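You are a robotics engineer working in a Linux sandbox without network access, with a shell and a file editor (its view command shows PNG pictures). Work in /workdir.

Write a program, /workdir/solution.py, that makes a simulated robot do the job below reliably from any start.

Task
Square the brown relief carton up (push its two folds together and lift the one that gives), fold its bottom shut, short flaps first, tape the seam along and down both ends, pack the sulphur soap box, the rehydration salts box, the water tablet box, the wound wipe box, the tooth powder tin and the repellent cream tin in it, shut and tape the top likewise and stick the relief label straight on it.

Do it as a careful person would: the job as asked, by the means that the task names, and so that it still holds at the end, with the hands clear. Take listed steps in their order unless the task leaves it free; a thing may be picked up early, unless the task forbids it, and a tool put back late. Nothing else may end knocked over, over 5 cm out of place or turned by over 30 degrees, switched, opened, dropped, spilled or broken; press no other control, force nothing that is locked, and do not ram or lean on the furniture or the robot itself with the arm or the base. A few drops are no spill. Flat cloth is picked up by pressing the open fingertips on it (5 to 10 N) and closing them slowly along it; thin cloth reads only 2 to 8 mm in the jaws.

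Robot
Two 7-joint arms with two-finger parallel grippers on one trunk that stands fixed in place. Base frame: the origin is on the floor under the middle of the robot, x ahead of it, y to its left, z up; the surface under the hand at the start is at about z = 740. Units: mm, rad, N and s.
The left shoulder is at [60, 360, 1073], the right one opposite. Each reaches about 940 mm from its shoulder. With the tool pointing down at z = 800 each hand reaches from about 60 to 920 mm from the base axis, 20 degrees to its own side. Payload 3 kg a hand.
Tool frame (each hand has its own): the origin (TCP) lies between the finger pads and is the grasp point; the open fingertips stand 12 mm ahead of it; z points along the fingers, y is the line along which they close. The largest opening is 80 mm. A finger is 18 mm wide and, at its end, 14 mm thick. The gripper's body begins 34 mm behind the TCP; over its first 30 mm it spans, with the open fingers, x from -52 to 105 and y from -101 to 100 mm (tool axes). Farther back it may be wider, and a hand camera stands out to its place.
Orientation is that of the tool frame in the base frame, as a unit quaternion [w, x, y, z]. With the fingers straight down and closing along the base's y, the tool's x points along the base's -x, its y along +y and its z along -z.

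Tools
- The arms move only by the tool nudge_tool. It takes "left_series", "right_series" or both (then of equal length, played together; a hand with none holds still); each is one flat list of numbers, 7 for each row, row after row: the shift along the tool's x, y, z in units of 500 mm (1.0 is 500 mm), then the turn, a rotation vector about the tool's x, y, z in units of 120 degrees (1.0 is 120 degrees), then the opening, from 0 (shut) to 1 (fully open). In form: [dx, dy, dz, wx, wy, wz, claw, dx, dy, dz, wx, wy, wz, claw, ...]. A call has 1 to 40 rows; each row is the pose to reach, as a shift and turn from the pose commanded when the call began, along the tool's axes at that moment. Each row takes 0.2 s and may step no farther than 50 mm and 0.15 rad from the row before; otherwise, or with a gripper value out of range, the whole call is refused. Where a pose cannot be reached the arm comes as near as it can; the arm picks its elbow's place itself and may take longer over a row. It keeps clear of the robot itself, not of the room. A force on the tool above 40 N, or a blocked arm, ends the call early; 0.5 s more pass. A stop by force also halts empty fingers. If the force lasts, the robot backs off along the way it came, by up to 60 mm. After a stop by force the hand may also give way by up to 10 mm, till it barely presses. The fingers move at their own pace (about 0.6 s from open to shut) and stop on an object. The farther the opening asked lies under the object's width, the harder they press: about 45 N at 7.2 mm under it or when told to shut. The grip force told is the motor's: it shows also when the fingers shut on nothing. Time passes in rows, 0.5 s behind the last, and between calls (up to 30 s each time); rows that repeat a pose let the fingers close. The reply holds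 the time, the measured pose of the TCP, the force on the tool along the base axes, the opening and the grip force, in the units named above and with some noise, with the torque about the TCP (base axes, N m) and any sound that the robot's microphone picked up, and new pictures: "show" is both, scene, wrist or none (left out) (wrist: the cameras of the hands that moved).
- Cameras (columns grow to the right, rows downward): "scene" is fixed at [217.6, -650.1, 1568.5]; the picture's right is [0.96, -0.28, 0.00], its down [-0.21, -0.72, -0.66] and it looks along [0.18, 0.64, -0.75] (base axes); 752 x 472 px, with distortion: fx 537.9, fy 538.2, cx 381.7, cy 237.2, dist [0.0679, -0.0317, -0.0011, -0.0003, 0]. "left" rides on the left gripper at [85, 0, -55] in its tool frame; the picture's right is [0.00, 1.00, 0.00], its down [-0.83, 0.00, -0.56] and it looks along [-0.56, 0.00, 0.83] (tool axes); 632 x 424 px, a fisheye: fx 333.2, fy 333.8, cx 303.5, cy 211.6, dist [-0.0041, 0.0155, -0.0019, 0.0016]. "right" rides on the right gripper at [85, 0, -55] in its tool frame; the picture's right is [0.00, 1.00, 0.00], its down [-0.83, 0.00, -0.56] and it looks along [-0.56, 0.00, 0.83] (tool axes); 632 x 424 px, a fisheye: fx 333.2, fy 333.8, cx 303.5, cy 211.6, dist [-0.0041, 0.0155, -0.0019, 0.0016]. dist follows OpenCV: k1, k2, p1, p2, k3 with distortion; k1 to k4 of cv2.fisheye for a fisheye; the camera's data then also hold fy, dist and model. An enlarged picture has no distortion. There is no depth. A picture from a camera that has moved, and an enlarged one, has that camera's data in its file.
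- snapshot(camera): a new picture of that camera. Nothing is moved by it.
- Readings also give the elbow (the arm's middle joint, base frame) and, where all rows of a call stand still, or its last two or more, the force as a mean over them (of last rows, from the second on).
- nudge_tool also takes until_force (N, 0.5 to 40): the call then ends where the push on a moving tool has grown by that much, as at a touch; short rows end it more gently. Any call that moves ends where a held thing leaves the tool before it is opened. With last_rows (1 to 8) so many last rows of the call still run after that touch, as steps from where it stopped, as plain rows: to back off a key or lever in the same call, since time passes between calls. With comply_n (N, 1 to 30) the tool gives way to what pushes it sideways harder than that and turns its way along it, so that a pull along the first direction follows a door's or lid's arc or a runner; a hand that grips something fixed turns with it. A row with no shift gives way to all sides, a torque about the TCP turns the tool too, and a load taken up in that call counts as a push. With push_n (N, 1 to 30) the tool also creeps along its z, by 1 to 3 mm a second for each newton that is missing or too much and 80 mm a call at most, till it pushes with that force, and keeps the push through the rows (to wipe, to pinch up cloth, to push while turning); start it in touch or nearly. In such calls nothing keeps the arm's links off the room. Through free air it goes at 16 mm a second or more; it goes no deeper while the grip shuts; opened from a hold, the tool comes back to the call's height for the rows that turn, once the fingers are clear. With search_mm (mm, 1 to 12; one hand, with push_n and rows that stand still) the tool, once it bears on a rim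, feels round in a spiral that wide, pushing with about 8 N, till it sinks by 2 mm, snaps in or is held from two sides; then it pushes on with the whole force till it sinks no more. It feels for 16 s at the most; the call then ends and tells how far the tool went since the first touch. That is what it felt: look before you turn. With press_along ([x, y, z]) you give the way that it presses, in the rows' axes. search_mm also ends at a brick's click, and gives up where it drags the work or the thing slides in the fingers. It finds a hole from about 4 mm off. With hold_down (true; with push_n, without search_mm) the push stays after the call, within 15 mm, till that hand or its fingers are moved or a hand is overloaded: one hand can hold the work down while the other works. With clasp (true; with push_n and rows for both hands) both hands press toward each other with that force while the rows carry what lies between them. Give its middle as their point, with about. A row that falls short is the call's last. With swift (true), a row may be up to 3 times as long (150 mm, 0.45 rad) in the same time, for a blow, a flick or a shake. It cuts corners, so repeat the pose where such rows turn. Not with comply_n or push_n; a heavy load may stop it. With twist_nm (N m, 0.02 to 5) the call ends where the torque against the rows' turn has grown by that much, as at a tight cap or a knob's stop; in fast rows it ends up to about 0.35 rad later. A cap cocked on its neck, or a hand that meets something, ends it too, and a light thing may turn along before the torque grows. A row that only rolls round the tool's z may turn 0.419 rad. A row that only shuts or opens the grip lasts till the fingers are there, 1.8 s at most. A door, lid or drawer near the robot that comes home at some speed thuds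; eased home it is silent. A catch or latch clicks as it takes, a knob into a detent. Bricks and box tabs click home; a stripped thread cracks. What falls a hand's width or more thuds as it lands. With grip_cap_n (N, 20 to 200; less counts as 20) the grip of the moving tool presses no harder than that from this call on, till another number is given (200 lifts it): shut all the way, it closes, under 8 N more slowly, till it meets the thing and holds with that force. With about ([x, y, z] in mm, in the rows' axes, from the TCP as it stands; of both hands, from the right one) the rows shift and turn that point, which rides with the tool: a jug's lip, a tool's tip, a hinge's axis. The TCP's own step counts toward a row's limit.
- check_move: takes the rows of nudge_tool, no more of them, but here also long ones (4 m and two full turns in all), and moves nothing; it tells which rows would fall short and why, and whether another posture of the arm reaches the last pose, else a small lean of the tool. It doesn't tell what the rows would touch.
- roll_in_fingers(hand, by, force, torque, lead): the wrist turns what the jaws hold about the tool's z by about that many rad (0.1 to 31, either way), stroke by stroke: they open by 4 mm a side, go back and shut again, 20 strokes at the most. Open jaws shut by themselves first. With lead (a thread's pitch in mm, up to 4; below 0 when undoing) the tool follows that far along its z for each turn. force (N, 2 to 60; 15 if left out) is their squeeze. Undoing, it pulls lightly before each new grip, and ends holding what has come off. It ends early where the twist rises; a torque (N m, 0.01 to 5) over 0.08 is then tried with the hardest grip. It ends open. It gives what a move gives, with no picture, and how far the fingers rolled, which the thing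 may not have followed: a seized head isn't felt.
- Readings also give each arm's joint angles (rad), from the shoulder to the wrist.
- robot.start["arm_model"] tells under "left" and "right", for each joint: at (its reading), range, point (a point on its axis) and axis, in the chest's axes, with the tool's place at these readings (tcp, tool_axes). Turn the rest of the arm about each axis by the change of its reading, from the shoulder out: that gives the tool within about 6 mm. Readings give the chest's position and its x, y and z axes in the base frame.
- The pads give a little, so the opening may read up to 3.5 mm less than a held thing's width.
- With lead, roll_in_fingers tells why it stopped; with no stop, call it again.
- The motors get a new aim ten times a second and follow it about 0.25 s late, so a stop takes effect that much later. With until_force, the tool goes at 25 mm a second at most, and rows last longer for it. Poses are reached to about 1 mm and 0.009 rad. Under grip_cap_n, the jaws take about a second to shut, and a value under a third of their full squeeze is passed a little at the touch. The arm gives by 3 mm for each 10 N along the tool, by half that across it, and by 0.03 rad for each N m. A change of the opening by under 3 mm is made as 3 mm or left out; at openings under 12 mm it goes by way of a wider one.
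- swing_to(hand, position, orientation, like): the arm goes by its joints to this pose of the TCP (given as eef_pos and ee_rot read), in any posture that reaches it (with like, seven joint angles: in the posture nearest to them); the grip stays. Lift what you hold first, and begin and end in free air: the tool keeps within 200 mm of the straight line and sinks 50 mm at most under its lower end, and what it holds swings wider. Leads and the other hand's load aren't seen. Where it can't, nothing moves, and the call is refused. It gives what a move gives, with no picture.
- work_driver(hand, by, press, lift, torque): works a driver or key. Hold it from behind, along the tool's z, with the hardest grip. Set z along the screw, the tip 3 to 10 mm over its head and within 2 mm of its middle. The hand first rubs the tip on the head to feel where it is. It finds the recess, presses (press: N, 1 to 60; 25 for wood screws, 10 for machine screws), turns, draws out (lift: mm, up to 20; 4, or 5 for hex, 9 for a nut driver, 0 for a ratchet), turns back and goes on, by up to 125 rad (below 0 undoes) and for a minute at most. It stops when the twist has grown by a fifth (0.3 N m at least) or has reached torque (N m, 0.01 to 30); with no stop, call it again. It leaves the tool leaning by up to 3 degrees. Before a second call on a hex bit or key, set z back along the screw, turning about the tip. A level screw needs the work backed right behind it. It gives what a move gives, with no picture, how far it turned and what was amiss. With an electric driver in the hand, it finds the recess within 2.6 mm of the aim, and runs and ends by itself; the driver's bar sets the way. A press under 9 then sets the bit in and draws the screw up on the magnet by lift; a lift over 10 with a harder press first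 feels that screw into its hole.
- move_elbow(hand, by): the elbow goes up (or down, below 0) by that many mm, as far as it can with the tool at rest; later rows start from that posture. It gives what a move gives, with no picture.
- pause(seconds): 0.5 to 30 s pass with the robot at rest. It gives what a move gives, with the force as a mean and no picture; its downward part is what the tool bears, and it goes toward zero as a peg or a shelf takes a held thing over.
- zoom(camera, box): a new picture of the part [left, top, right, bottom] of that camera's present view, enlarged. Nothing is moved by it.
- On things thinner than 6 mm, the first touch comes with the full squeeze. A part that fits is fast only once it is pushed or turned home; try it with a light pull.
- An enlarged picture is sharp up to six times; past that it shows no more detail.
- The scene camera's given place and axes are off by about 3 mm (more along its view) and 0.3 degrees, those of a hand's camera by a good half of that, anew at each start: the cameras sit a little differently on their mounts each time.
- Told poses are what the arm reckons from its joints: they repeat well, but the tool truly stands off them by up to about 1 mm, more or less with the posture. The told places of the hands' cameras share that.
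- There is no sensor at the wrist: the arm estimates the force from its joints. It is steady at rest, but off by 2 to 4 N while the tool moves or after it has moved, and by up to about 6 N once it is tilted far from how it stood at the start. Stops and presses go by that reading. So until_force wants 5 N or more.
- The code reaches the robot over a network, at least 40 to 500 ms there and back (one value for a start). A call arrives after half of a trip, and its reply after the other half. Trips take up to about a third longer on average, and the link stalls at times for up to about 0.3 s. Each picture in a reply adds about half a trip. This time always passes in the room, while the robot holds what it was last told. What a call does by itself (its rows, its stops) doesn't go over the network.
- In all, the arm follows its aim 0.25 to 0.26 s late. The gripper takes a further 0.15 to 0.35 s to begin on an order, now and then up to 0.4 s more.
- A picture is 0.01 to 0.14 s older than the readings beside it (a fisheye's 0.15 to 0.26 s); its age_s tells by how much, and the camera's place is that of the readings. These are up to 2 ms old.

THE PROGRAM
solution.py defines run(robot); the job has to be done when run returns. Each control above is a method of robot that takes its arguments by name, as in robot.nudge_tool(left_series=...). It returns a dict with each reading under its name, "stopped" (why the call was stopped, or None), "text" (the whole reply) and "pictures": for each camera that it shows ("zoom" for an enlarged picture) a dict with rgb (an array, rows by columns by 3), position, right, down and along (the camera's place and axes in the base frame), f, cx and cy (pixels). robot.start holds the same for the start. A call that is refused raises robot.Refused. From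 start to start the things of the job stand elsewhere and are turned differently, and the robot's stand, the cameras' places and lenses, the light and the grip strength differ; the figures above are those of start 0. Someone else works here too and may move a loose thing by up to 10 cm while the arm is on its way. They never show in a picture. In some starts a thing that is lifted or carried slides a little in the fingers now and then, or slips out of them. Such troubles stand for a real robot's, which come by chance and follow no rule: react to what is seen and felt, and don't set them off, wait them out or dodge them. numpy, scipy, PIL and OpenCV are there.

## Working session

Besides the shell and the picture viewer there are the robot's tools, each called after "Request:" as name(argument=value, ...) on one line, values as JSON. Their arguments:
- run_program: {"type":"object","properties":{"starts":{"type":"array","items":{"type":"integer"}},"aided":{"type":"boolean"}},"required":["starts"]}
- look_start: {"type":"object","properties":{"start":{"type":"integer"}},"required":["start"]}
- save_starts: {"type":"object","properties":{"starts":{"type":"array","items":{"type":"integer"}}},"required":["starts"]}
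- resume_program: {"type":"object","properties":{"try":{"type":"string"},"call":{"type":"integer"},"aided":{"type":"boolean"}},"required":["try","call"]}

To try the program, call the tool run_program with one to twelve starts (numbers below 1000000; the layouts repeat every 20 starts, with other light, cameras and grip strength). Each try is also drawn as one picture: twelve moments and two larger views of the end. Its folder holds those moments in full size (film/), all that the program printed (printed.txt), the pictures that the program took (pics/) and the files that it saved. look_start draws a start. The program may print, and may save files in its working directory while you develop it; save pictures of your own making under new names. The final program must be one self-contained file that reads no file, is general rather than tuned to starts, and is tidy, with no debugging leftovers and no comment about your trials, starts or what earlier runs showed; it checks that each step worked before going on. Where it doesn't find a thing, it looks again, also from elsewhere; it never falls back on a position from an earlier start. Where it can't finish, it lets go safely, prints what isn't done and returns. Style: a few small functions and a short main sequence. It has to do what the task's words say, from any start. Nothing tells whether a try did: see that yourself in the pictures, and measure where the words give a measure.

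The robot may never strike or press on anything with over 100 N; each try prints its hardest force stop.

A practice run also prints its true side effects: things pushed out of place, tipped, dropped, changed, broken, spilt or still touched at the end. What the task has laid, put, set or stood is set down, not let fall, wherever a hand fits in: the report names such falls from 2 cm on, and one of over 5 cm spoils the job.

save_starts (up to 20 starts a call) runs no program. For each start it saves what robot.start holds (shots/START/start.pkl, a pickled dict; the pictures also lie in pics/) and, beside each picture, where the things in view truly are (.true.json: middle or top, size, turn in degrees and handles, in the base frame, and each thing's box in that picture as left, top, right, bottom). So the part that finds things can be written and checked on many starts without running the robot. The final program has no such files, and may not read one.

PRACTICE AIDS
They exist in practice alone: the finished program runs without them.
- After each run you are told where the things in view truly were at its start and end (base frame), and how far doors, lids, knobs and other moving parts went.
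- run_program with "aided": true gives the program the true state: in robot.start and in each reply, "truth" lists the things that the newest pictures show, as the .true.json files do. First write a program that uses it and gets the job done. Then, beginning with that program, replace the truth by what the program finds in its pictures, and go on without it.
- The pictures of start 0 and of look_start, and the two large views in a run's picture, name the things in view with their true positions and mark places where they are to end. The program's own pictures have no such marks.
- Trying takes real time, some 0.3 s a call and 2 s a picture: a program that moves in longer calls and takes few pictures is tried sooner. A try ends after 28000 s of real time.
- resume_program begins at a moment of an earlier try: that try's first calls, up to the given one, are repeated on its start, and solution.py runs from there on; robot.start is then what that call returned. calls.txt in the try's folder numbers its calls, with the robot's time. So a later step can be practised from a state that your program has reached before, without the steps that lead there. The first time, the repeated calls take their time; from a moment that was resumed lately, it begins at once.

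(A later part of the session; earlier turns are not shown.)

View /workdir/v/m.png

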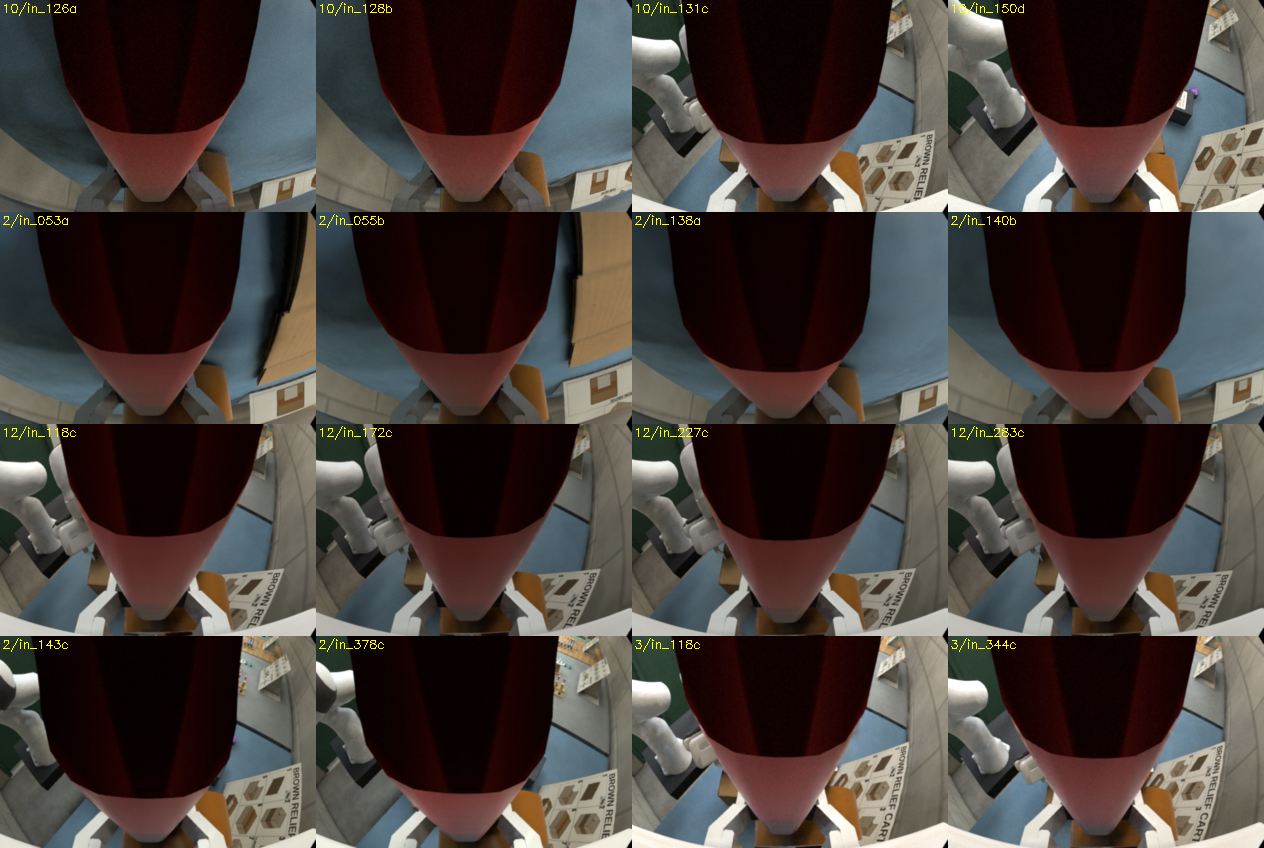

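```bash
cd /workdir; wc -l p/*.py; cat p/a_core.py p/b_cam.py
```

```text
  285 p/a_core.py
  162 p/b_cam.py
  295 p/c_things.py
  207 p/d_carton.py
  226 p/e_tape.py
  190 p/f_pack.py
   61 p/g_label.py
   62 p/h_main.py
  136 p/z_dev.py
 1624 total
from collections import namedtuple
from contextlib import suppress
from functools import partial
from itertools import product

import cv2
import numpy as np
from scipy.optimize import minimize
from scipy.spatial.transform import Rotation

X, Y, Z = np.eye(3)
SIDE = {"left": 1, "right": -1}
HANDS = SIDE.items()
SHOULDER = {"left": (60, 360), "right": (60, -360)}
TABLE = 740.0
TIP = 12.0                      # fingertips ahead of the grasp point
CARRY = 270.0                   # a height that clears everything on the bench
STILL = (None, None, None)      # a way point that changes nothing
ANY = np.inf                    # slack for a move that need not arrive


class Trouble(Exception):
    """A step did not work."""


class Slipped(Trouble):
    """A held thing left the fingers."""


def check(worked, complaint):
    if not worked:
        raise Trouble(complaint)


# ---------------------------------------------------------------- geometry

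def vec(*v):
    return np.array(v, float)


def floats(values):
    return [float(v) for v in values]


def sin(deg):
    return np.sin(np.radians(deg))


def cos(deg):
    return np.cos(np.radians(deg))


def unit(v):
    return np.asarray(v, float) / np.linalg.norm(v)


def wrap(deg, period=360):
    return (deg + period / 2) % period - period / 2


def rot(axis, deg):
    return Rotation.from_rotvec(axis * np.radians(deg)).as_matrix()


def rotvec(R):
    return Rotation.from_matrix(R).as_rotvec()


def down(yaw):
    """Fingers down; at yaw 0 they close along y and the camera is on the robot's side."""
    return rot(Z, yaw) @ np.diag([-1.0, 1.0, -1.0])


def reach(hand, p):
    return np.linalg.norm(p[:2] - SHOULDER[hand])


def lifted(pose, by):
    return pose[0] + by * Z, pose[1], pose[2]


def gap(a, b):
    """How far two poses are apart, in mm."""
    return max(np.linalg.norm(a[0] - b[0]), 90 * np.linalg.norm(rotvec(a[1].T @ b[1])))


def azimuth(hand, p):
    x, y = p[:2] - SHOULDER[hand]
    return np.degrees(np.arctan2(y, x))


def twist(hand, pose):
    """How far from mid-range the wrist of a hand pointing down is turned."""
    yaw = np.degrees(np.arctan2(-pose[1][0, 1], pose[1][1, 1]))
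    return wrap(yaw - azimuth(hand, pose[0]) + 45 * SIDE[hand])


def elbow_up(hand, pose):
    """Roughly the joint angles of an arm that has its hand pointing down and its elbow on top."""
    return np.radians([-SIDE[hand] * azimuth(hand, pose[0]), 10, 0, 120, 0, 60, SIDE[hand] * twist(hand, pose) - 45])


class Place:
    """A frame on the table: calling it turns local coordinates into base ones."""

    def __init__(self, x, y, yaw, z=0, pitch=0, roll=0):
        self.o, self.yaw, self.z, self.pitch, self.roll = vec(x, y, TABLE + z), yaw, z, pitch, roll
        self.R = Rotation.from_euler("ZYX", (yaw, pitch, roll), degrees=True).as_matrix()

    def __call__(self, *v):
        return self.o + self.R @ vec(*v)

    def points(self, local):
        return self.o + np.array(local) @ self.R.T

    def local(self, p):
        return (p - self.o) @ self.R

    def moved(self, dx=0, dy=0, turn=0):
        return Place(*self(dx, dy, 0)[:2], self.yaw + turn, self.z)

    def tips(self, at, R, opening=None):
        """Hand pose with the fingertips' middle at a local point, turned by a local R."""
        R = self.R @ R
        return self(*at) - TIP * R[:, 2], R, opening


# ---------------------------------------------------------------- motion

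class Arms:
    """Moves the hands through absolute poses (position, rotation, opening in mm)."""

    def __init__(self, robot):
        self.robot, self.now = robot, robot.start
        self.aim = {h: (*self.pose(h), 80.0) for h, _ in HANDS}
        self.squint = {h: np.zeros(3) for h, _ in HANDS}
        self.gain = {h: np.ones(3) for h, _ in HANDS}
        self.held, self.pressing = {}, {}

    def pose(self, hand):
        w, x, y, z = self.now[hand + "_ee_rot"]
        return vec(*self.now[hand + "_eef_pos"]), Rotation.from_quat([x, y, z, w]).as_matrix()

    def force(self, hand):
        return vec(*self.now[hand + "_force"])

    def width(self, hand):
        return self.now[hand + "_grip_width"]

    def last_heard(self, sound):
        return any(line.startswith("heard") and line.endswith(sound) for line in self.now["text"].splitlines())

    def sync(self, *hands):
        for h in hands or self.aim:
            self.aim[h] = (*self.pose(h), self.aim[h][2])

    def rows(self, ways, step):
        """Cuts way points into rows, equally many for each hand; None keeps a value."""
        last = {h: self.aim[h] for h in ways}
        rows = []
        for i in range(max(map(len, ways.values()))):
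            goal = {h: tuple(a if v is None else v for a, v in zip(last[h], w[min(i, len(w) - 1)]))
                    for h, w in ways.items()}
            turn = {h: rotvec(last[h][1].T @ goal[h][1]) for h in ways}
            n = max(1, *(int(np.ceil(max(np.linalg.norm(goal[h][0] - last[h][0]) / step,
                                         np.linalg.norm(turn[h]) / 0.12) - 1e-6)) for h in ways))
            for t in np.arange(1, n + 1) / n:
                rows.append({h: (last[h][0] + t * (goal[h][0] - last[h][0]),
                                 last[h][1] @ Rotation.from_rotvec(t * turn[h]).as_matrix(),
                                 goal[h][2]) for h in ways})
            last = goal
        return rows

    def series(self, hand, rows):
        p0, R0, _ = self.aim[hand]
        return [float(v) for p, R, opening in (row[hand] for row in rows)
                for v in (*R0.T @ (p - p0) / 500, *rotvec(R0.T @ R) / np.radians(120), opening / 80)]

    def go(self, step=40, show="none", slack=14, **kw):
        """go(left=way, right=way, ...); returns True if until_force ended the move."""
        ways = {h: kw.pop(h) for h, _ in HANDS if h in kw}
        self.follow_creep({h: self.pressing.pop(h) for h in ways if h in self.pressing})
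        rows = self.rows({h: w if isinstance(w, list) else [w] for h, w in ways.items()}, step)
        goal = rows[-1]
        while rows:
            n = 1
            while n < min(40, len(rows)) and all(
                    np.linalg.norm(rotvec(self.aim[h][1].T @ rows[n][h][1])) < 2 for h in ways):
                n += 1
            part, rows = rows[:n], rows[n:]
            self.now = self.robot.nudge_tool(show="none" if rows else show, **kw,
                                             **{h + "_series": self.series(h, part) for h in ways})
            self.aim.update(part[-1])
            if self.now["stopped"]:
                self.sync()
            elif "push_n" in kw:
                self.follow_creep(dict.fromkeys(ways, kw["push_n"]))
            if self.touched():
                return True
            if any(gap(self.pose(h), self.aim[h]) > 14 for h in ways):
                self.sync(*ways)
                check(all(gap(self.pose(h), goal[h]) <= slack for h in ways), "a pose was out of reach")
                break
        return False

    def touched(self):
        """Whether the last move ended at an awaited touch; anything else that ended it is trouble."""
        stopped = self.now["stopped"] or ""
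        for h, width in self.held.items():
            if self.width(h) < width - 10 or "left the tool" in stopped:
                del self.held[h]
                raise Slipped(f"something slipped out of the {h} hand")
        check(not stopped or "as much as was asked" in stopped, stopped)
        return bool(stopped)

    def both(self, poses, **kw):
        """Follows a list of {hand: pose}."""
        return self.go(**{h: [p[h] for p in poses] for h in poses[0]}, **kw)

    def follow_creep(self, newtons):
        """A pressing hand finds its own height; its aim lies lower by as much as the arm gives."""
        for h, newton in newtons.items():
            p, R, opening = self.aim[h]
            self.aim[h] = vec(*p[:2], self.pose(h)[0][2] - 0.15 * newton * (1 + R[2, 2] ** 2)), R, opening

    def shifted(self, hand, by, opening=None):
        return self.aim[hand][0] + by, None, opening

    def raised(self, hand, height):
        return self.shifted(hand, Z * max(0, TABLE + height - self.aim[hand][0][2]))

    def grip(self, hand, newton=200):
        self.go(**{hand: [(None, None, 0)] * 4}, grip_cap_n=newton)
        self.held[hand] = self.width(hand)
        return self.held[hand]

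    def open(self, hand, opening):
        self.held.pop(hand, None)
        self.go(**{hand: [(None, None, opening)] * 4})

    def press(self, hand, newton, way=(STILL,) * 8, **kw):
        """Follows the way while pressing down."""
        self.go(**{hand: list(way)}, push_n=newton, press_along=floats(-self.aim[hand][1][2]), **kw)

    def hold_down(self, hand, newton, rows=8):
        self.press(hand, newton, [STILL] * rows, hold_down=True)
        self.pressing[hand] = newton

    def swing(self, hand, pose, like=None):
        """Goes to a pose in a posture like the one given, or in a straight line if there is no such way."""
        x, y, z, w = Rotation.from_matrix(pose[1]).as_quat()
        try:
            self.now = self.robot.swing_to(hand=hand, position=floats(pose[0]), orientation=floats((w, x, y, z)),
                                           like=floats(like or elbow_up(hand, pose)))
        except self.robot.Refused:
            self.go(**{hand: pose}, slack=ANY)
        self.sync(hand)
        self.touched()

    def travel(self, hand, pose, slack=80):
        """Takes the hand over everything on the bench to a pose."""
        above = vec(*pose[0][:2], max(pose[0][2], TABLE + CARRY))
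        above[:2] -= unit(above[:2] - SHOULDER[hand]) * max(0, reach(hand, above) - 750)
        self.go(**{hand: self.raised(hand, CARRY)}, slack=80)
        self.swing(hand, (above, *pose[1:]))
        self.go(**{hand: pose}, slack=slack)

    def look(self, *hands):
        """Comes to rest and gives those hands' pictures."""
        self.go(show="wrist", **{h: STILL for h in hands})
        self.sync(*hands)
        return [self.picture(h) for h in hands]

    def look_from(self, **ways):
        self.go(slack=ANY, **ways)
        return self.look(*ways)

    def picture(self, hand):
        pic = self.now["pictures"][hand]
        axes = np.array([pic["right"], pic["down"], pic["along"]])
        return dict(pic, axes=Rotation.from_rotvec(self.squint[hand]).as_matrix().T @ axes, opening=self.width(hand),
                    rgb=cv2.GaussianBlur(np.float32(pic["rgb"] * self.gain[hand]), (0, 0), 0.7))

    def wait(self, seconds):
        self.now = self.robot.pause(seconds=seconds)


# ---------------------------------------------------------------- cameras

BENCH = vec(60, 74, 82)
# hue, its tolerance, the least saturation and the least value
COLOURS = {"bench": (199, 15, 0.1, 30), "card": (31, 12, 0.3, 18), "red": (1, 12, 0.25, 30),
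           "yellow": (50, 9, 0.3, 30), "orange": (23, 7, 0.4, 55), "blue": (226, 12, 0.28, 30),
           "green": (115, 40, 0.2, 30), "purple": (278, 35, 0.2, 30), "roll": (27, 12, 0.62, 20)}
Fit = namedtuple("Fit", "place rest match area")


def camera_pose(target, yaw, tilt, distance):
    """Hand pose whose camera has the target clear of the fingers; tilt 0 looks straight down."""
    R = rot(Z, yaw) @ rot(Y, 24 - tilt) @ down(0)
    return target - R @ (vec(85, 0, -55) + distance * vec(-sin(24), 0, cos(24))), R, 80


def project(pic, points):
    """Pixels of base points in a hand camera's picture."""
    c = (points - pic["position"]) @ pic["axes"].T
    r = np.hypot(c[..., :1], c[..., 1:2]) + 1e-9
    t = np.arctan2(r, c[..., 2:])
    xy = c[..., :2] / r * t * np.polyval([*pic["dist"][::-1], 1], t * t)
    return xy * [pic["f"], pic["fy"]] + [pic["cx"], pic["cy"]]


def sample(pic, points):
    """Hue, saturation and value that a picture shows at an array of base points."""
    u, v = np.float32(project(pic, points)).transpose(2, 0, 1)
    return cv2.split(cv2.cvtColor(cv2.remap(pic["rgb"], u, v, cv2.INTER_LINEAR), cv2.COLOR_RGB2HSV))


class View:
    """The part of a picture around a point, cast on a plane that is level or faces the camera."""

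    def __init__(self, pic, centre, half, n=320, level=False):
        self.eye, self.centre, self.n, self.scale = pic["position"], centre, n, n / 2 / half
        self.normal = Z if level else unit(centre - self.eye)
        ex = unit(np.cross(Y, self.normal))
        self.axes = np.array([ex, np.cross(self.normal, ex)])
        self.points = centre + (np.mgrid[:n, :n].T - n / 2) / self.scale @ self.axes
        self.hue, self.sat, self.val = sample(pic, self.points)
        u, v = project(pic, self.points).transpose(2, 0, 1)
        past_fingers = (v < pic["cy"] + 68) | (abs(u - pic["cx"]) < 1.3 * pic["opening"])
        self.seen = (self.val > 0) & past_fingers & (v < pic["cy"] + 170)

    def has(self, colour):
        if colour == "white":
            return self.seen & (self.sat < 0.22) & (self.val > 1.3 * self.light())
        if colour == "black":
            return self.seen & (self.sat < 0.3) & (self.val < 0.8 * self.light()) & ~self.has("bench")
        hue, within, sat, val = COLOURS[colour]
        return self.seen & (abs(wrap(self.hue - hue)) < within) & (self.sat > sat) & (self.val > val)

    def light(self):
        """The brightness of the bench nearby."""
        bench, size = np.float32(self.has("bench")), (int(250 * self.scale),) * 2
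        return (cv2.blur(self.val * bench, size) + 1) / (cv2.blur(bench, size) + 1 / BENCH[2])

    def score(self, colour, glossy=False):
        """Positive where the colour is, negative where it surely is not."""
        own = self.has(colour) | glossy & self.seen & (self.val > 150) & ~self.has("card")
        return cv2.GaussianBlur(np.float32(np.select([own, self.has("bench"), self.seen], [1, -1, -0.25])), (0, 0), 1)

    def cover(self, solids):
        """The outline of convex solids, each given by its corners, as a mask."""
        mask = np.zeros((self.n, self.n), np.uint8)
        for corners in solids:
            ray = corners - self.eye
            hit = self.eye + ray * ((self.centre - self.eye) @ self.normal / (ray @ self.normal))[:, None]
            pixels = (hit - self.centre) @ self.axes.T * self.scale + self.n / 2
            cv2.fillConvexPoly(mask, cv2.convexHull(np.int32(np.clip(pixels, -9e3, 9e3) * 16)), 1, shift=4)
        return mask


def colour_gain(pic, target):
    """What takes a camera's colour cast out, judged by the blue bench."""
    view = View(pic, target + 100 * X, 100, level=True)
    rgb = cv2.cvtColor(cv2.merge([view.hue, view.sat, view.val]), cv2.COLOR_HSV2RGB)
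    return BENCH / np.median(rgb[view.seen & (abs(view.hue - 200) < 30) & (view.sat > 0.1) & (view.val > 35)], axis=0)


def calibrate(arms, targets, height=490):
    """Turns each camera half round on the spot; how the picture shifts tells how it is off its told aim."""
    def turned(yaws):
        return {h: [camera_pose(targets[h], -s * yaw, 0, height) for yaw in yaws] for h, s in HANDS}

    def tint(pic, target, half):
        view = View(pic, target, half, 2 * half, level=True)
        return cv2.GaussianBlur(view.sat * np.minimum(view.val, 80) * cos(view.hue - 20), (0, 0), 1.5)

    for (h, _), pic in zip(HANDS, arms.look_from(**turned((0, 60, 120, 180)))):
        arms.gain[h] = colour_gain(pic, targets[h])
    backward = [arms.picture(h) for h, _ in HANDS]
    for (h, _), first, second in zip(HANDS, arms.look_from(**turned((120, 60, 0))), backward):
        match = cv2.matchTemplate(tint(second, targets[h], 180), tint(first, targets[h], 150), cv2.TM_CCOEFF_NORMED)
        _, best, _, at = cv2.minMaxLoc(match)
        short('  cal',h,round(best,3),vec(*at)-30,arms.gain[h].round(2))
        if best > 0.8:
            arms.squint[h] = first["axes"] @ np.cross(-Z, (vec(*at, 30) - 30) / 2 / height)
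    return [arms.picture(h) for h, _ in HANDS]


def block(place, x, y, z):
    return place.points([(a, b, c) for a in x for b in y for c in z])


def disc(place, radius, z):
    return place.points([(radius * cos(t), radius * sin(t), c) for t in range(0, 360, 20) for c in z])


def share(pic, colour, corners):
    """How much of a patch shows a colour."""
    view = View(pic, corners.mean(0), 160)
    return view.has(colour)[view.cover([corners]) > 0].mean()


def plan(pics, z=0):
    """Views of the whole work area at a height above the bench, 4 mm to a pixel."""
    return [View(pic, vec(550, -250, TABLE + z), 800, 400, level=True) for pic in pics]


def spread(mask, size):
    return cv2.blur(np.float32(mask), (size // 4, size // 4))


def seek(pics, z, heat, allowed):
    """The allowed x, y at a height where heat(view) is greatest."""
    views = plan(pics, z)
    points = views[0].points
    total = sum(heat(view) for view in views) * allowed(points)
    return points.reshape(-1, 3)[total.argmax(), :2]


def descend(loss, guesses, steps):
    v = np.array(min(guesses, key=loss), float)
    for size in (1, 0.5, 0.2):
        options = {"initial_simplex": np.vstack([v, v + size * np.diag(steps)]), "xatol": 0.2, "fatol": 5}
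        v = minimize(loss, v, method="Nelder-Mead", options=options).x
    return v


def fit(pics, colour, shape, guesses, steps, glossy=False):
    """Moves shape(place, *rest) till its outline suits the pictures best; the match runs from 0 to 1."""
    def masks(v):
        solids = shape(Place(*v[:3]), *v[3:])
        return [view.cover(solids) for view in views]

    def loss(v):
        return -sum(cv2.sumElems(score * mask)[0] for score, mask in zip(scores, masks(v)))

    corners = np.vstack([c for g in guesses for c in shape(Place(*g[:3]), *g[3:])])
    middle = (corners.min(0) + corners.max(0)) / 2
    views = [View(pic, middle, 1.2 * np.linalg.norm(corners - middle, axis=1).max() + 30) for pic in pics]
    scores = [view.score(colour, glossy) for view in views]
    v = descend(loss, guesses, steps)
    inside = np.concatenate([score[mask > 0] for score, mask in zip(scores, masks(v))])
    DBG.append((views, scores, shape(Place(*v[:3]), *v[3:])))
    match = (inside > 0).sum() / (1 + max((inside != 0).sum(), inside.size / 3))
    return Fit(Place(*v[:3]), v[3:], match, inside.sum() / views[0].scale ** 2)
DBG = []
```

```bash
cd /workdir; cat p/c_things.py
```

```text
# ---------------------------------------------------------------- the things and their shapes

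LONG, WIDE = 111.0, 97.0        # half the carton's outer length and width
FLAP = 95.0
RIM, UPTURNED = 94.0, 186.5     # height of the upper creases, upright and bottom up
FLOOR = 8.0
SPLAYED = -62, 0, -62, 0        # the flaps' angles during the packing
SEAM = 33                       # the seam's heading at which the right arm can tape it

GOODS = {"sulphur soap box": ("yellow", (78, 48, 28)), "rehydration salts box": ("orange", (72, 48, 32)),
         "water tablet box": ("blue", (70, 42, 24)), "wound wipe box": ("green", (66, 50, 30)),
         "tooth powder tin": ("red", (46, 46, 34)), "repellent cream tin": ("purple", (50, 50, 28))}

# the tape gun's side plate and the middle of its handle, from the middle of the roll
PLATE = [(-79, 14, -28), (-79, -40, -28), (107, -72, -28), (116, -58, -28), (21, 18, -28)]
HANDLE = vec(-123.5, -27.5, 0)


def flat_shape(place):
    """The flat carton; its place is the middle of the long wall that lies underneath."""
    return [block(place, (-141, 141), (-301, 111), (0, 12))]


def tube_shape(place, corner):
    """The opened carton on that wall, with the angle that the next wall makes with the bench."""
    return [place.points([(x, y - s * cos(corner), 1 + s * sin(corner))
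                          for x in (-141, 141) for y in (-LONG, LONG) for s in (0, 2 * WIDE - 1)])]


def box_shape(crease):
    """The standing carton with its shear and the angles of the left, near, right and far flap."""
    def shape(place, shear, *flaps):
        solids = [block(Place(0, 0, 0), (-LONG, LONG), (-WIDE, WIDE), (0, crease))]
        for side, phi in zip((0, 90, 180, 270), np.clip(flaps, -120, 90)):
            a, b = (WIDE, LONG) if side % 180 else (LONG, WIDE)
            solids.append(Place(0, 0, side).points([(x, b - s * sin(phi), crease + s * cos(phi) + 2)
                                                    for x in (3 - a, a - 3) for s in (0, FLAP - 2)]))
        return [place.points(c - TABLE * Z + np.outer(c[:, 1], X) * sin(shear)) for c in solids]
    return shape


def gun_shape(place):
    """The red parts of the tape gun: handle and hub."""
    return [block(place, (-153, -26), (-32, -7), (17, 42)), disc(place.moved(34, 8), 37, (56,))]


def gun_parts(gun, view):
    """Masks of the red and the brown that a gun shows in a view; its frame is at the middle of the roll."""
    side = gun.local(view.eye)[2]
    hub = view.cover([disc(gun, 37, (np.copysign(25, side),))]) * (abs(side) > 25)
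    red = hub | view.cover([block(gun, (-187, -60), (-38.5, -16.5), (-17, 17))])
    clear = 1 - view.cover([gun.points(PLATE)]) * (side < -28)
    tape = gun.points([(x, y, z) for x, y in ((40, 33), (115, -52)) for z in (-24, 24)])
    return red * clear, view.cover([disc(gun, 52, (-25, 25)), tape]) * (1 - red) * clear


def label_shape(z):
    return lambda place: [block(place, (-55, 55), (-45.5, 45.5), (z,))]


def good_shape(size, base=0):
    """A box, an upright tin or a tin on its side, at a height above the bench."""
    def shape(place, z=base):
        z = max(z, 0)
        if l == w:
            return [disc(place, l / 2, (z, z + h))]
        if l == h:
            return [place.points([(l / 2 * cos(t), y, z + h / 2 * (1 + sin(t)))
                                  for t in range(0, 360, 20) for y in (-w / 2, w / 2)])]
        return [block(place, (-l / 2, l / 2), (-w / 2, w / 2), (z, z + h))]

    l, w, h = size
    return shape


def near(place, radius):
    return lambda points: np.linalg.norm((points - place.o)[..., :2], axis=-1) < radius


def alike(a, b, distance, turn):
    return near(a, distance)(b.o) and abs(wrap(a.yaw - b.yaw)) < turn


def find_flat(pics, allowed):
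    middle = seek(pics, 5, lambda view: spread(view.has("card"), 280), allowed)
    guesses = [(*Place(*middle, yaw)(0, 95, 0)[:2], yaw) for yaw in range(-60, 61, 15)]
    found = fit(pics, "card", flat_shape, guesses, (20, 20, 8))
    return found.match > 0.85 and found.place


def find_gun(pics, allowed):
    hub = seek(pics, 56, lambda view: spread(view.has("red"), 70), allowed)
    guesses = [(*Place(*hub, yaw)(-34, -8, 0)[:2], yaw) for yaw in range(-180, 180, 10)]
    found = fit(pics, "red", gun_shape, guesses, (8, 8, 5))
    return found.match > 0.75 and found.place


def misfit(views, scores, v):
    gun = Place(*v)
    sunk = max(0, TABLE - 5 - gun.points(PLATE)[:, 2].min())
    return 100 * sunk - sum(cv2.sumElems(score * mask)[0] for view, both in zip(views, scores)
                            for score, mask in zip(both, gun_parts(gun, view)))


def same_handle(gun):
    """Other poses of the gun that have the handle in the same place."""
    for way, roll in product((1, -1), range(0, 360, 90)):
        yaw, pitch = gun.yaw + 90 * (1 - way), way * gun.pitch
        x, y, z = gun(*HANDLE) - Place(0, 0, yaw, 0, pitch, roll)(*HANDLE)
        yield x, y, yaw, z, pitch, roll


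def find_fallen(pics, allowed):
    """The frame of a gun that lies any way up, and perhaps on something else."""
    def heat(view):
        return spread(view.has("roll") | view.has("red"), 100) * np.sqrt(spread(view.has("red"), 280))

    def best_of(starts):
        return min((descend(loss, [start], (15, 15, 8, 15, 10, 20)) for start in starts), key=loss)

    middles = [vec(*seek(pics, z + 20, heat, allowed), z) for z in (30, 55, 130, 220)]
    views = [View(pic, middles[2] + TABLE * Z, 330, 300) for pic in pics]
    sharp = [(2 * view.score("red"), view.score("roll") + np.float32(view.has("card")) / 4) for view in views]
    soft = [[cv2.GaussianBlur(np.maximum(score, 0), (0, 0), 3) - 0.3 for score in both] for both in sharp]
    loss = partial(misfit, views, sharp)
    best = best_of(min(((x + off * sin(yaw), y - off * cos(yaw), yaw, z, pitch, roll) for x, y, z in middles
                        for yaw in range(0, 360, 12) for off in (-20, 0, 20)), key=partial(misfit, views, soft))
                   for roll, pitch in ((0, 0), (90, -7), (135, 0), (180, 0), (225, 0), (270, -22), (270, 35)))
    best = best_of([best, *same_handle(Place(*best))])
    DBG.append((views,best,-loss(best)/len(views)/views[0].scale**2))
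    return -loss(best) > 300 * len(views) and Place(*best)


def find_label(pics, allowed):
    """The white label on top of its black feeder."""
    middle = seek(pics, 75, lambda view: spread(view.has("white"), 90) * spread(view.has("black"), 150), allowed)
    label, _, match, _ = fit(pics, "white", label_shape(75), [(*middle, yaw) for yaw in range(-40, 41, 10)], (8, 8, 5))
    return match > 0.7 and label


def seek_good(pics, z, colour, allowed):
    return seek(pics, z, lambda view: spread(view.has(colour) + 0.2 * view.has("white"), 48), allowed)


def find_good(pics, allowed, colour, size, z=0):
    """The place and size of one of the goods that lies a known way up."""
    middle = seek_good(pics, z + size[2], colour, allowed)
    found = fit(pics, colour, good_shape(size, z), [(*middle, yaw) for yaw in range(0, 180, 15)], (6, 6, 10), True)
    return found.match > 0.38 and (Place(*found.place.o[:2], found.place.yaw, z), size)


def find_stray(pics, allowed, colour, size):
    """The same for one that may lie any way up, and on something else."""
    l, w, h = size
    middles = {z: seek_good(pics, z + h, colour, allowed) for z in (0, 30, 75)}
    guesses = [(*middle, yaw, z) for z, middle in middles.items() for yaw in range(0, 180, 15)]
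    found, size = max(((fit(pics, colour, good_shape(size), guesses, (6, 6, 10, 8), True), size)
                       for size in {(l, w, h), (l, h, w), (w, h, l)}), key=lambda option: option[0].area)
    return found.match > 0.38 and (Place(*found.place.o[:2], found.place.yaw, found.rest[0] * (found.rest[0] > 7)), size)


def survey(arms, hand, place):
    """Pictures of a place, from one side after another."""
    for turn, tilts, distance in ((0, (5, 30), 400), (-50, (18, 30), 450), (45, (18, 30), 500)):
        tilt = np.interp(reach(hand, place.o), (350, 700), tilts)
        arms.travel(hand, camera_pose(place.o, azimuth(hand, place.o) + turn, tilt, distance), ANY)
        yield arms.look(hand)[0]


def search(arms, hand, place, find, *what):
    for pic in survey(arms, hand, place):
        found = find([pic], near(place, 220), *what)
        if found:
            return found
    raise Trouble("a thing was nowhere to be seen")


def view_pose(box, hand):
    return camera_pose(box(0, 0, 110), -55 if hand == "left" else 90, 38, 520)


def look_round(arms, poses):
    """Pictures from a high pose of each hand; an arm that has tied itself up gets its elbow back on top."""
    arms.go(slack=ANY, **{h: [arms.raised(h, 350), poses[h]] for h in SIDE})
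    for h in SIDE:
        if abs(arms.now[h + "_joint angles"][2]) > 0.6 or gap(arms.aim[h], poses[h]) > 14:
            arms.travel(h, poses[h], ANY)
    return arms.look(*SIDE)


def carton_views(arms, box):
    return look_round(arms, {h: view_pose(box, h) for h in SIDE})


def find_tube(arms, bench):
    """Measures the opened carton while it lies on its wall."""
    flat = bench.flat
    guesses = [(*flat(dx, dy, 0)[:2], flat.yaw, 85) for dx in (-50, 0, 50) for dy in range(-160, 41, 20)]
    tube, (corner,), match, _ = fit(carton_views(arms, flat.moved(0, -70)), "card", tube_shape, guesses, (15, 15, 5, 8))
    check(match > 0.85 and 68 < corner < 112, "the carton did not stay square")
    bench.tube = tube.moved(0, -135 / np.tan(np.radians(corner)))


def find_box(arms, bench, flaps, box=None, pics=None):
    """Measures the place of the standing carton and the angles of its flaps, beginning with those expected."""
    box = box or bench.box
    guesses = [(*box(dx, dy, 0)[:2], box.yaw + turn, 0, *flaps)
               for dx in (-50, 0, 50) for dy in (-50, 0, 50) for turn in (-15, 0, 15)]
    found = fit(pics or carton_views(arms, box), "card", box_shape(bench.crease), guesses, (15, 15, 6, 4, 15, 15, 15, 15))
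    check(found.match > 0.7, "the carton does not stand as it should")
    bench.box, bench.flaps = found.place, found.rest[1:]


# ---------------------------------------------------------------- the bench

def hand_points(pose):
    """Points on the underside of a hand."""
    p, R, opening = pose
    fingers = [(x, s * (opening / 2 + t), z) for x in (-9, 9) for s in (-1, 1)
               for z, t in ((12, 0), (12, 14), (-10, 18), (-34, 26))]
    body = [(x, y, -34) for x in (-31, 31) for y in np.linspace(-101, 101, 9)]
    camera = [(x, y, z) for x, z in ((65, -34), (105, -34), (-52, -44)) for y in (-25, 25)]
    return p + np.array(fingers + body + camera) @ R.T


def room(points, blocks):
    """Least distance of the points from blocks (place, size) that stand on the bench."""
    return min(((abs(place.local(points)) - vec(*size) * [.5, .5, 1]).max(1)).min() for place, size in blocks)


class Bench:
    """Where everything was last seen, and the places chosen to work at."""

    def __init__(self, arms):
        self.gun_home = self.tube = self.box = self.crease = self.flaps = None
        self.packed = []
        pics = calibrate(arms, {"left": vec(430, 160, TABLE), "right": vec(430, -490, TABLE)})
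        self.find_edges(pics)
        pics += arms.look_from(left=camera_pose(vec(self.front + 300, self.left - 150, TABLE), 0, 24, 560),
                               right=camera_pose(vec(self.front + 300, self.left - 720, TABLE), 0, 24, 560))
        self.find_things(arms, pics[::2], pics[1::2])
        self.choose_places(pics[1::2])

    def find_edges(self, pics):
        views = plan(pics)
        blue = cv2.erode(np.uint8(sum(view.has("bench") for view in views) > 0), np.ones((5, 5))) > 0
        low, high = np.percentile(views[0].points[blue], (0.2, 99.8), axis=0)
        self.front, self.right, self.left = low[0] - 6, low[1] - 6, high[1] + 6

    def holds(self, points):
        x, y = points[..., 0], points[..., 1]
        return (x > self.front + 10) & (x < self.front + 480) & (y > self.right) & (y < self.left)

    def find_things(self, arms, left, right):
        def beside(low, high):
            return lambda p: self.holds(p) & (self.flat.local(p)[..., 1] > low) & (self.flat.local(p)[..., 1] < high)

        middle = Place(self.front + 200, (self.left + self.right) / 2, 0)
        self.flat = find_flat(left + right, self.holds) or search(arms, "right", middle, find_flat)
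        self.gun = find_gun(right, beside(-900, -300)) or search(arms, "right", self.flat.moved(0, -420), find_gun)
        self.label = find_label(left, beside(115, 450)) or search(arms, "left", self.flat.moved(90, 200), find_label)
        self.feeder = [(self.label.moved(28), (120, 118, 76)), (self.label, (110, 91, 76))]
        self.goods = {name: find_good(left, lambda p: beside(115, 900)(p) & ~near(self.label, 70)(p), *look)
                      or search(arms, "left", self.label.moved(-60, 150), find_good, *look)
                      for name, look in GOODS.items()}

    def blocks(self, but=None):
        return self.feeder + [good for name, good in self.goods.items() if name != but]

    def taken(self):
        """The room that the carton takes, flat, while it is opened and standing."""
        return [(place.moved(0, -95), (290, 480, 30)) for place in (self.flat, self.opening)] + [
            (self.spot, OPEN_CARTON), (Place(*self.spot.o[:2], 0), (300, 300, 30))]

    def choose_places(self, pics):
        self.opening = Place(max(self.front + 115, 390), self.label.o[1] - 170, 0)
        while room(np.vstack([hand_points(self.opening.tips((0, 133, 1), down(-90), 45)),
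                              block(self.opening, (-141, 141), (110,), (0,))]), self.blocks()) < 15:
            self.opening = self.opening.moved(0, -5)
        self.park = Place(self.front + 200, max(self.opening.o[1] - 510, self.right + 75), 0)
        leaflet = np.vstack([v.points[cv2.erode(np.uint8(v.seen & (v.sat < 0.2) & (v.val > 70)), np.ones((4, 4))) > 0]
                             for v in plan(pics)] + [vec(999, self.label.o[1] - 170, 0)])
        self.back = leaflet[(leaflet[:, 0] > self.front + 330) & (abs(leaflet[:, 1] - self.label.o[1] + 170) < 60), 0].min()
        self.spot = max((Place(self.front + dx, self.label.o[1] - dy, SEAM)
                         for dx in range(110, 290, 10) for dy in range(150, 340, 10)), key=self.worth)

    def worth(self, box):
        """How well a place suits the work on the standing carton."""
        feeder = np.vstack([block(p, (-l / 2, l / 2), (-w / 2, w / 2), (0,)) for p, (l, w, _) in self.feeder])
        margins = (770 - reach("left", box.o),
                   reach("right", box.o) - 380, reach("right", box(-355, 0, 0)) - 125,
                   room(feeder, [(box, (250, 390, 99)), (box.moved(190), (140, 110, 99))]),
                   self.back - 195 - box.o[0], box.o[0] - self.front - 120)
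        goods = room(np.array([place.o for place, _ in self.goods.values()]), [(box, (226, 366, 99))])
        return 3 * min(*margins, 0) + min(*margins, 30) + min(goods, 70) / 2
```

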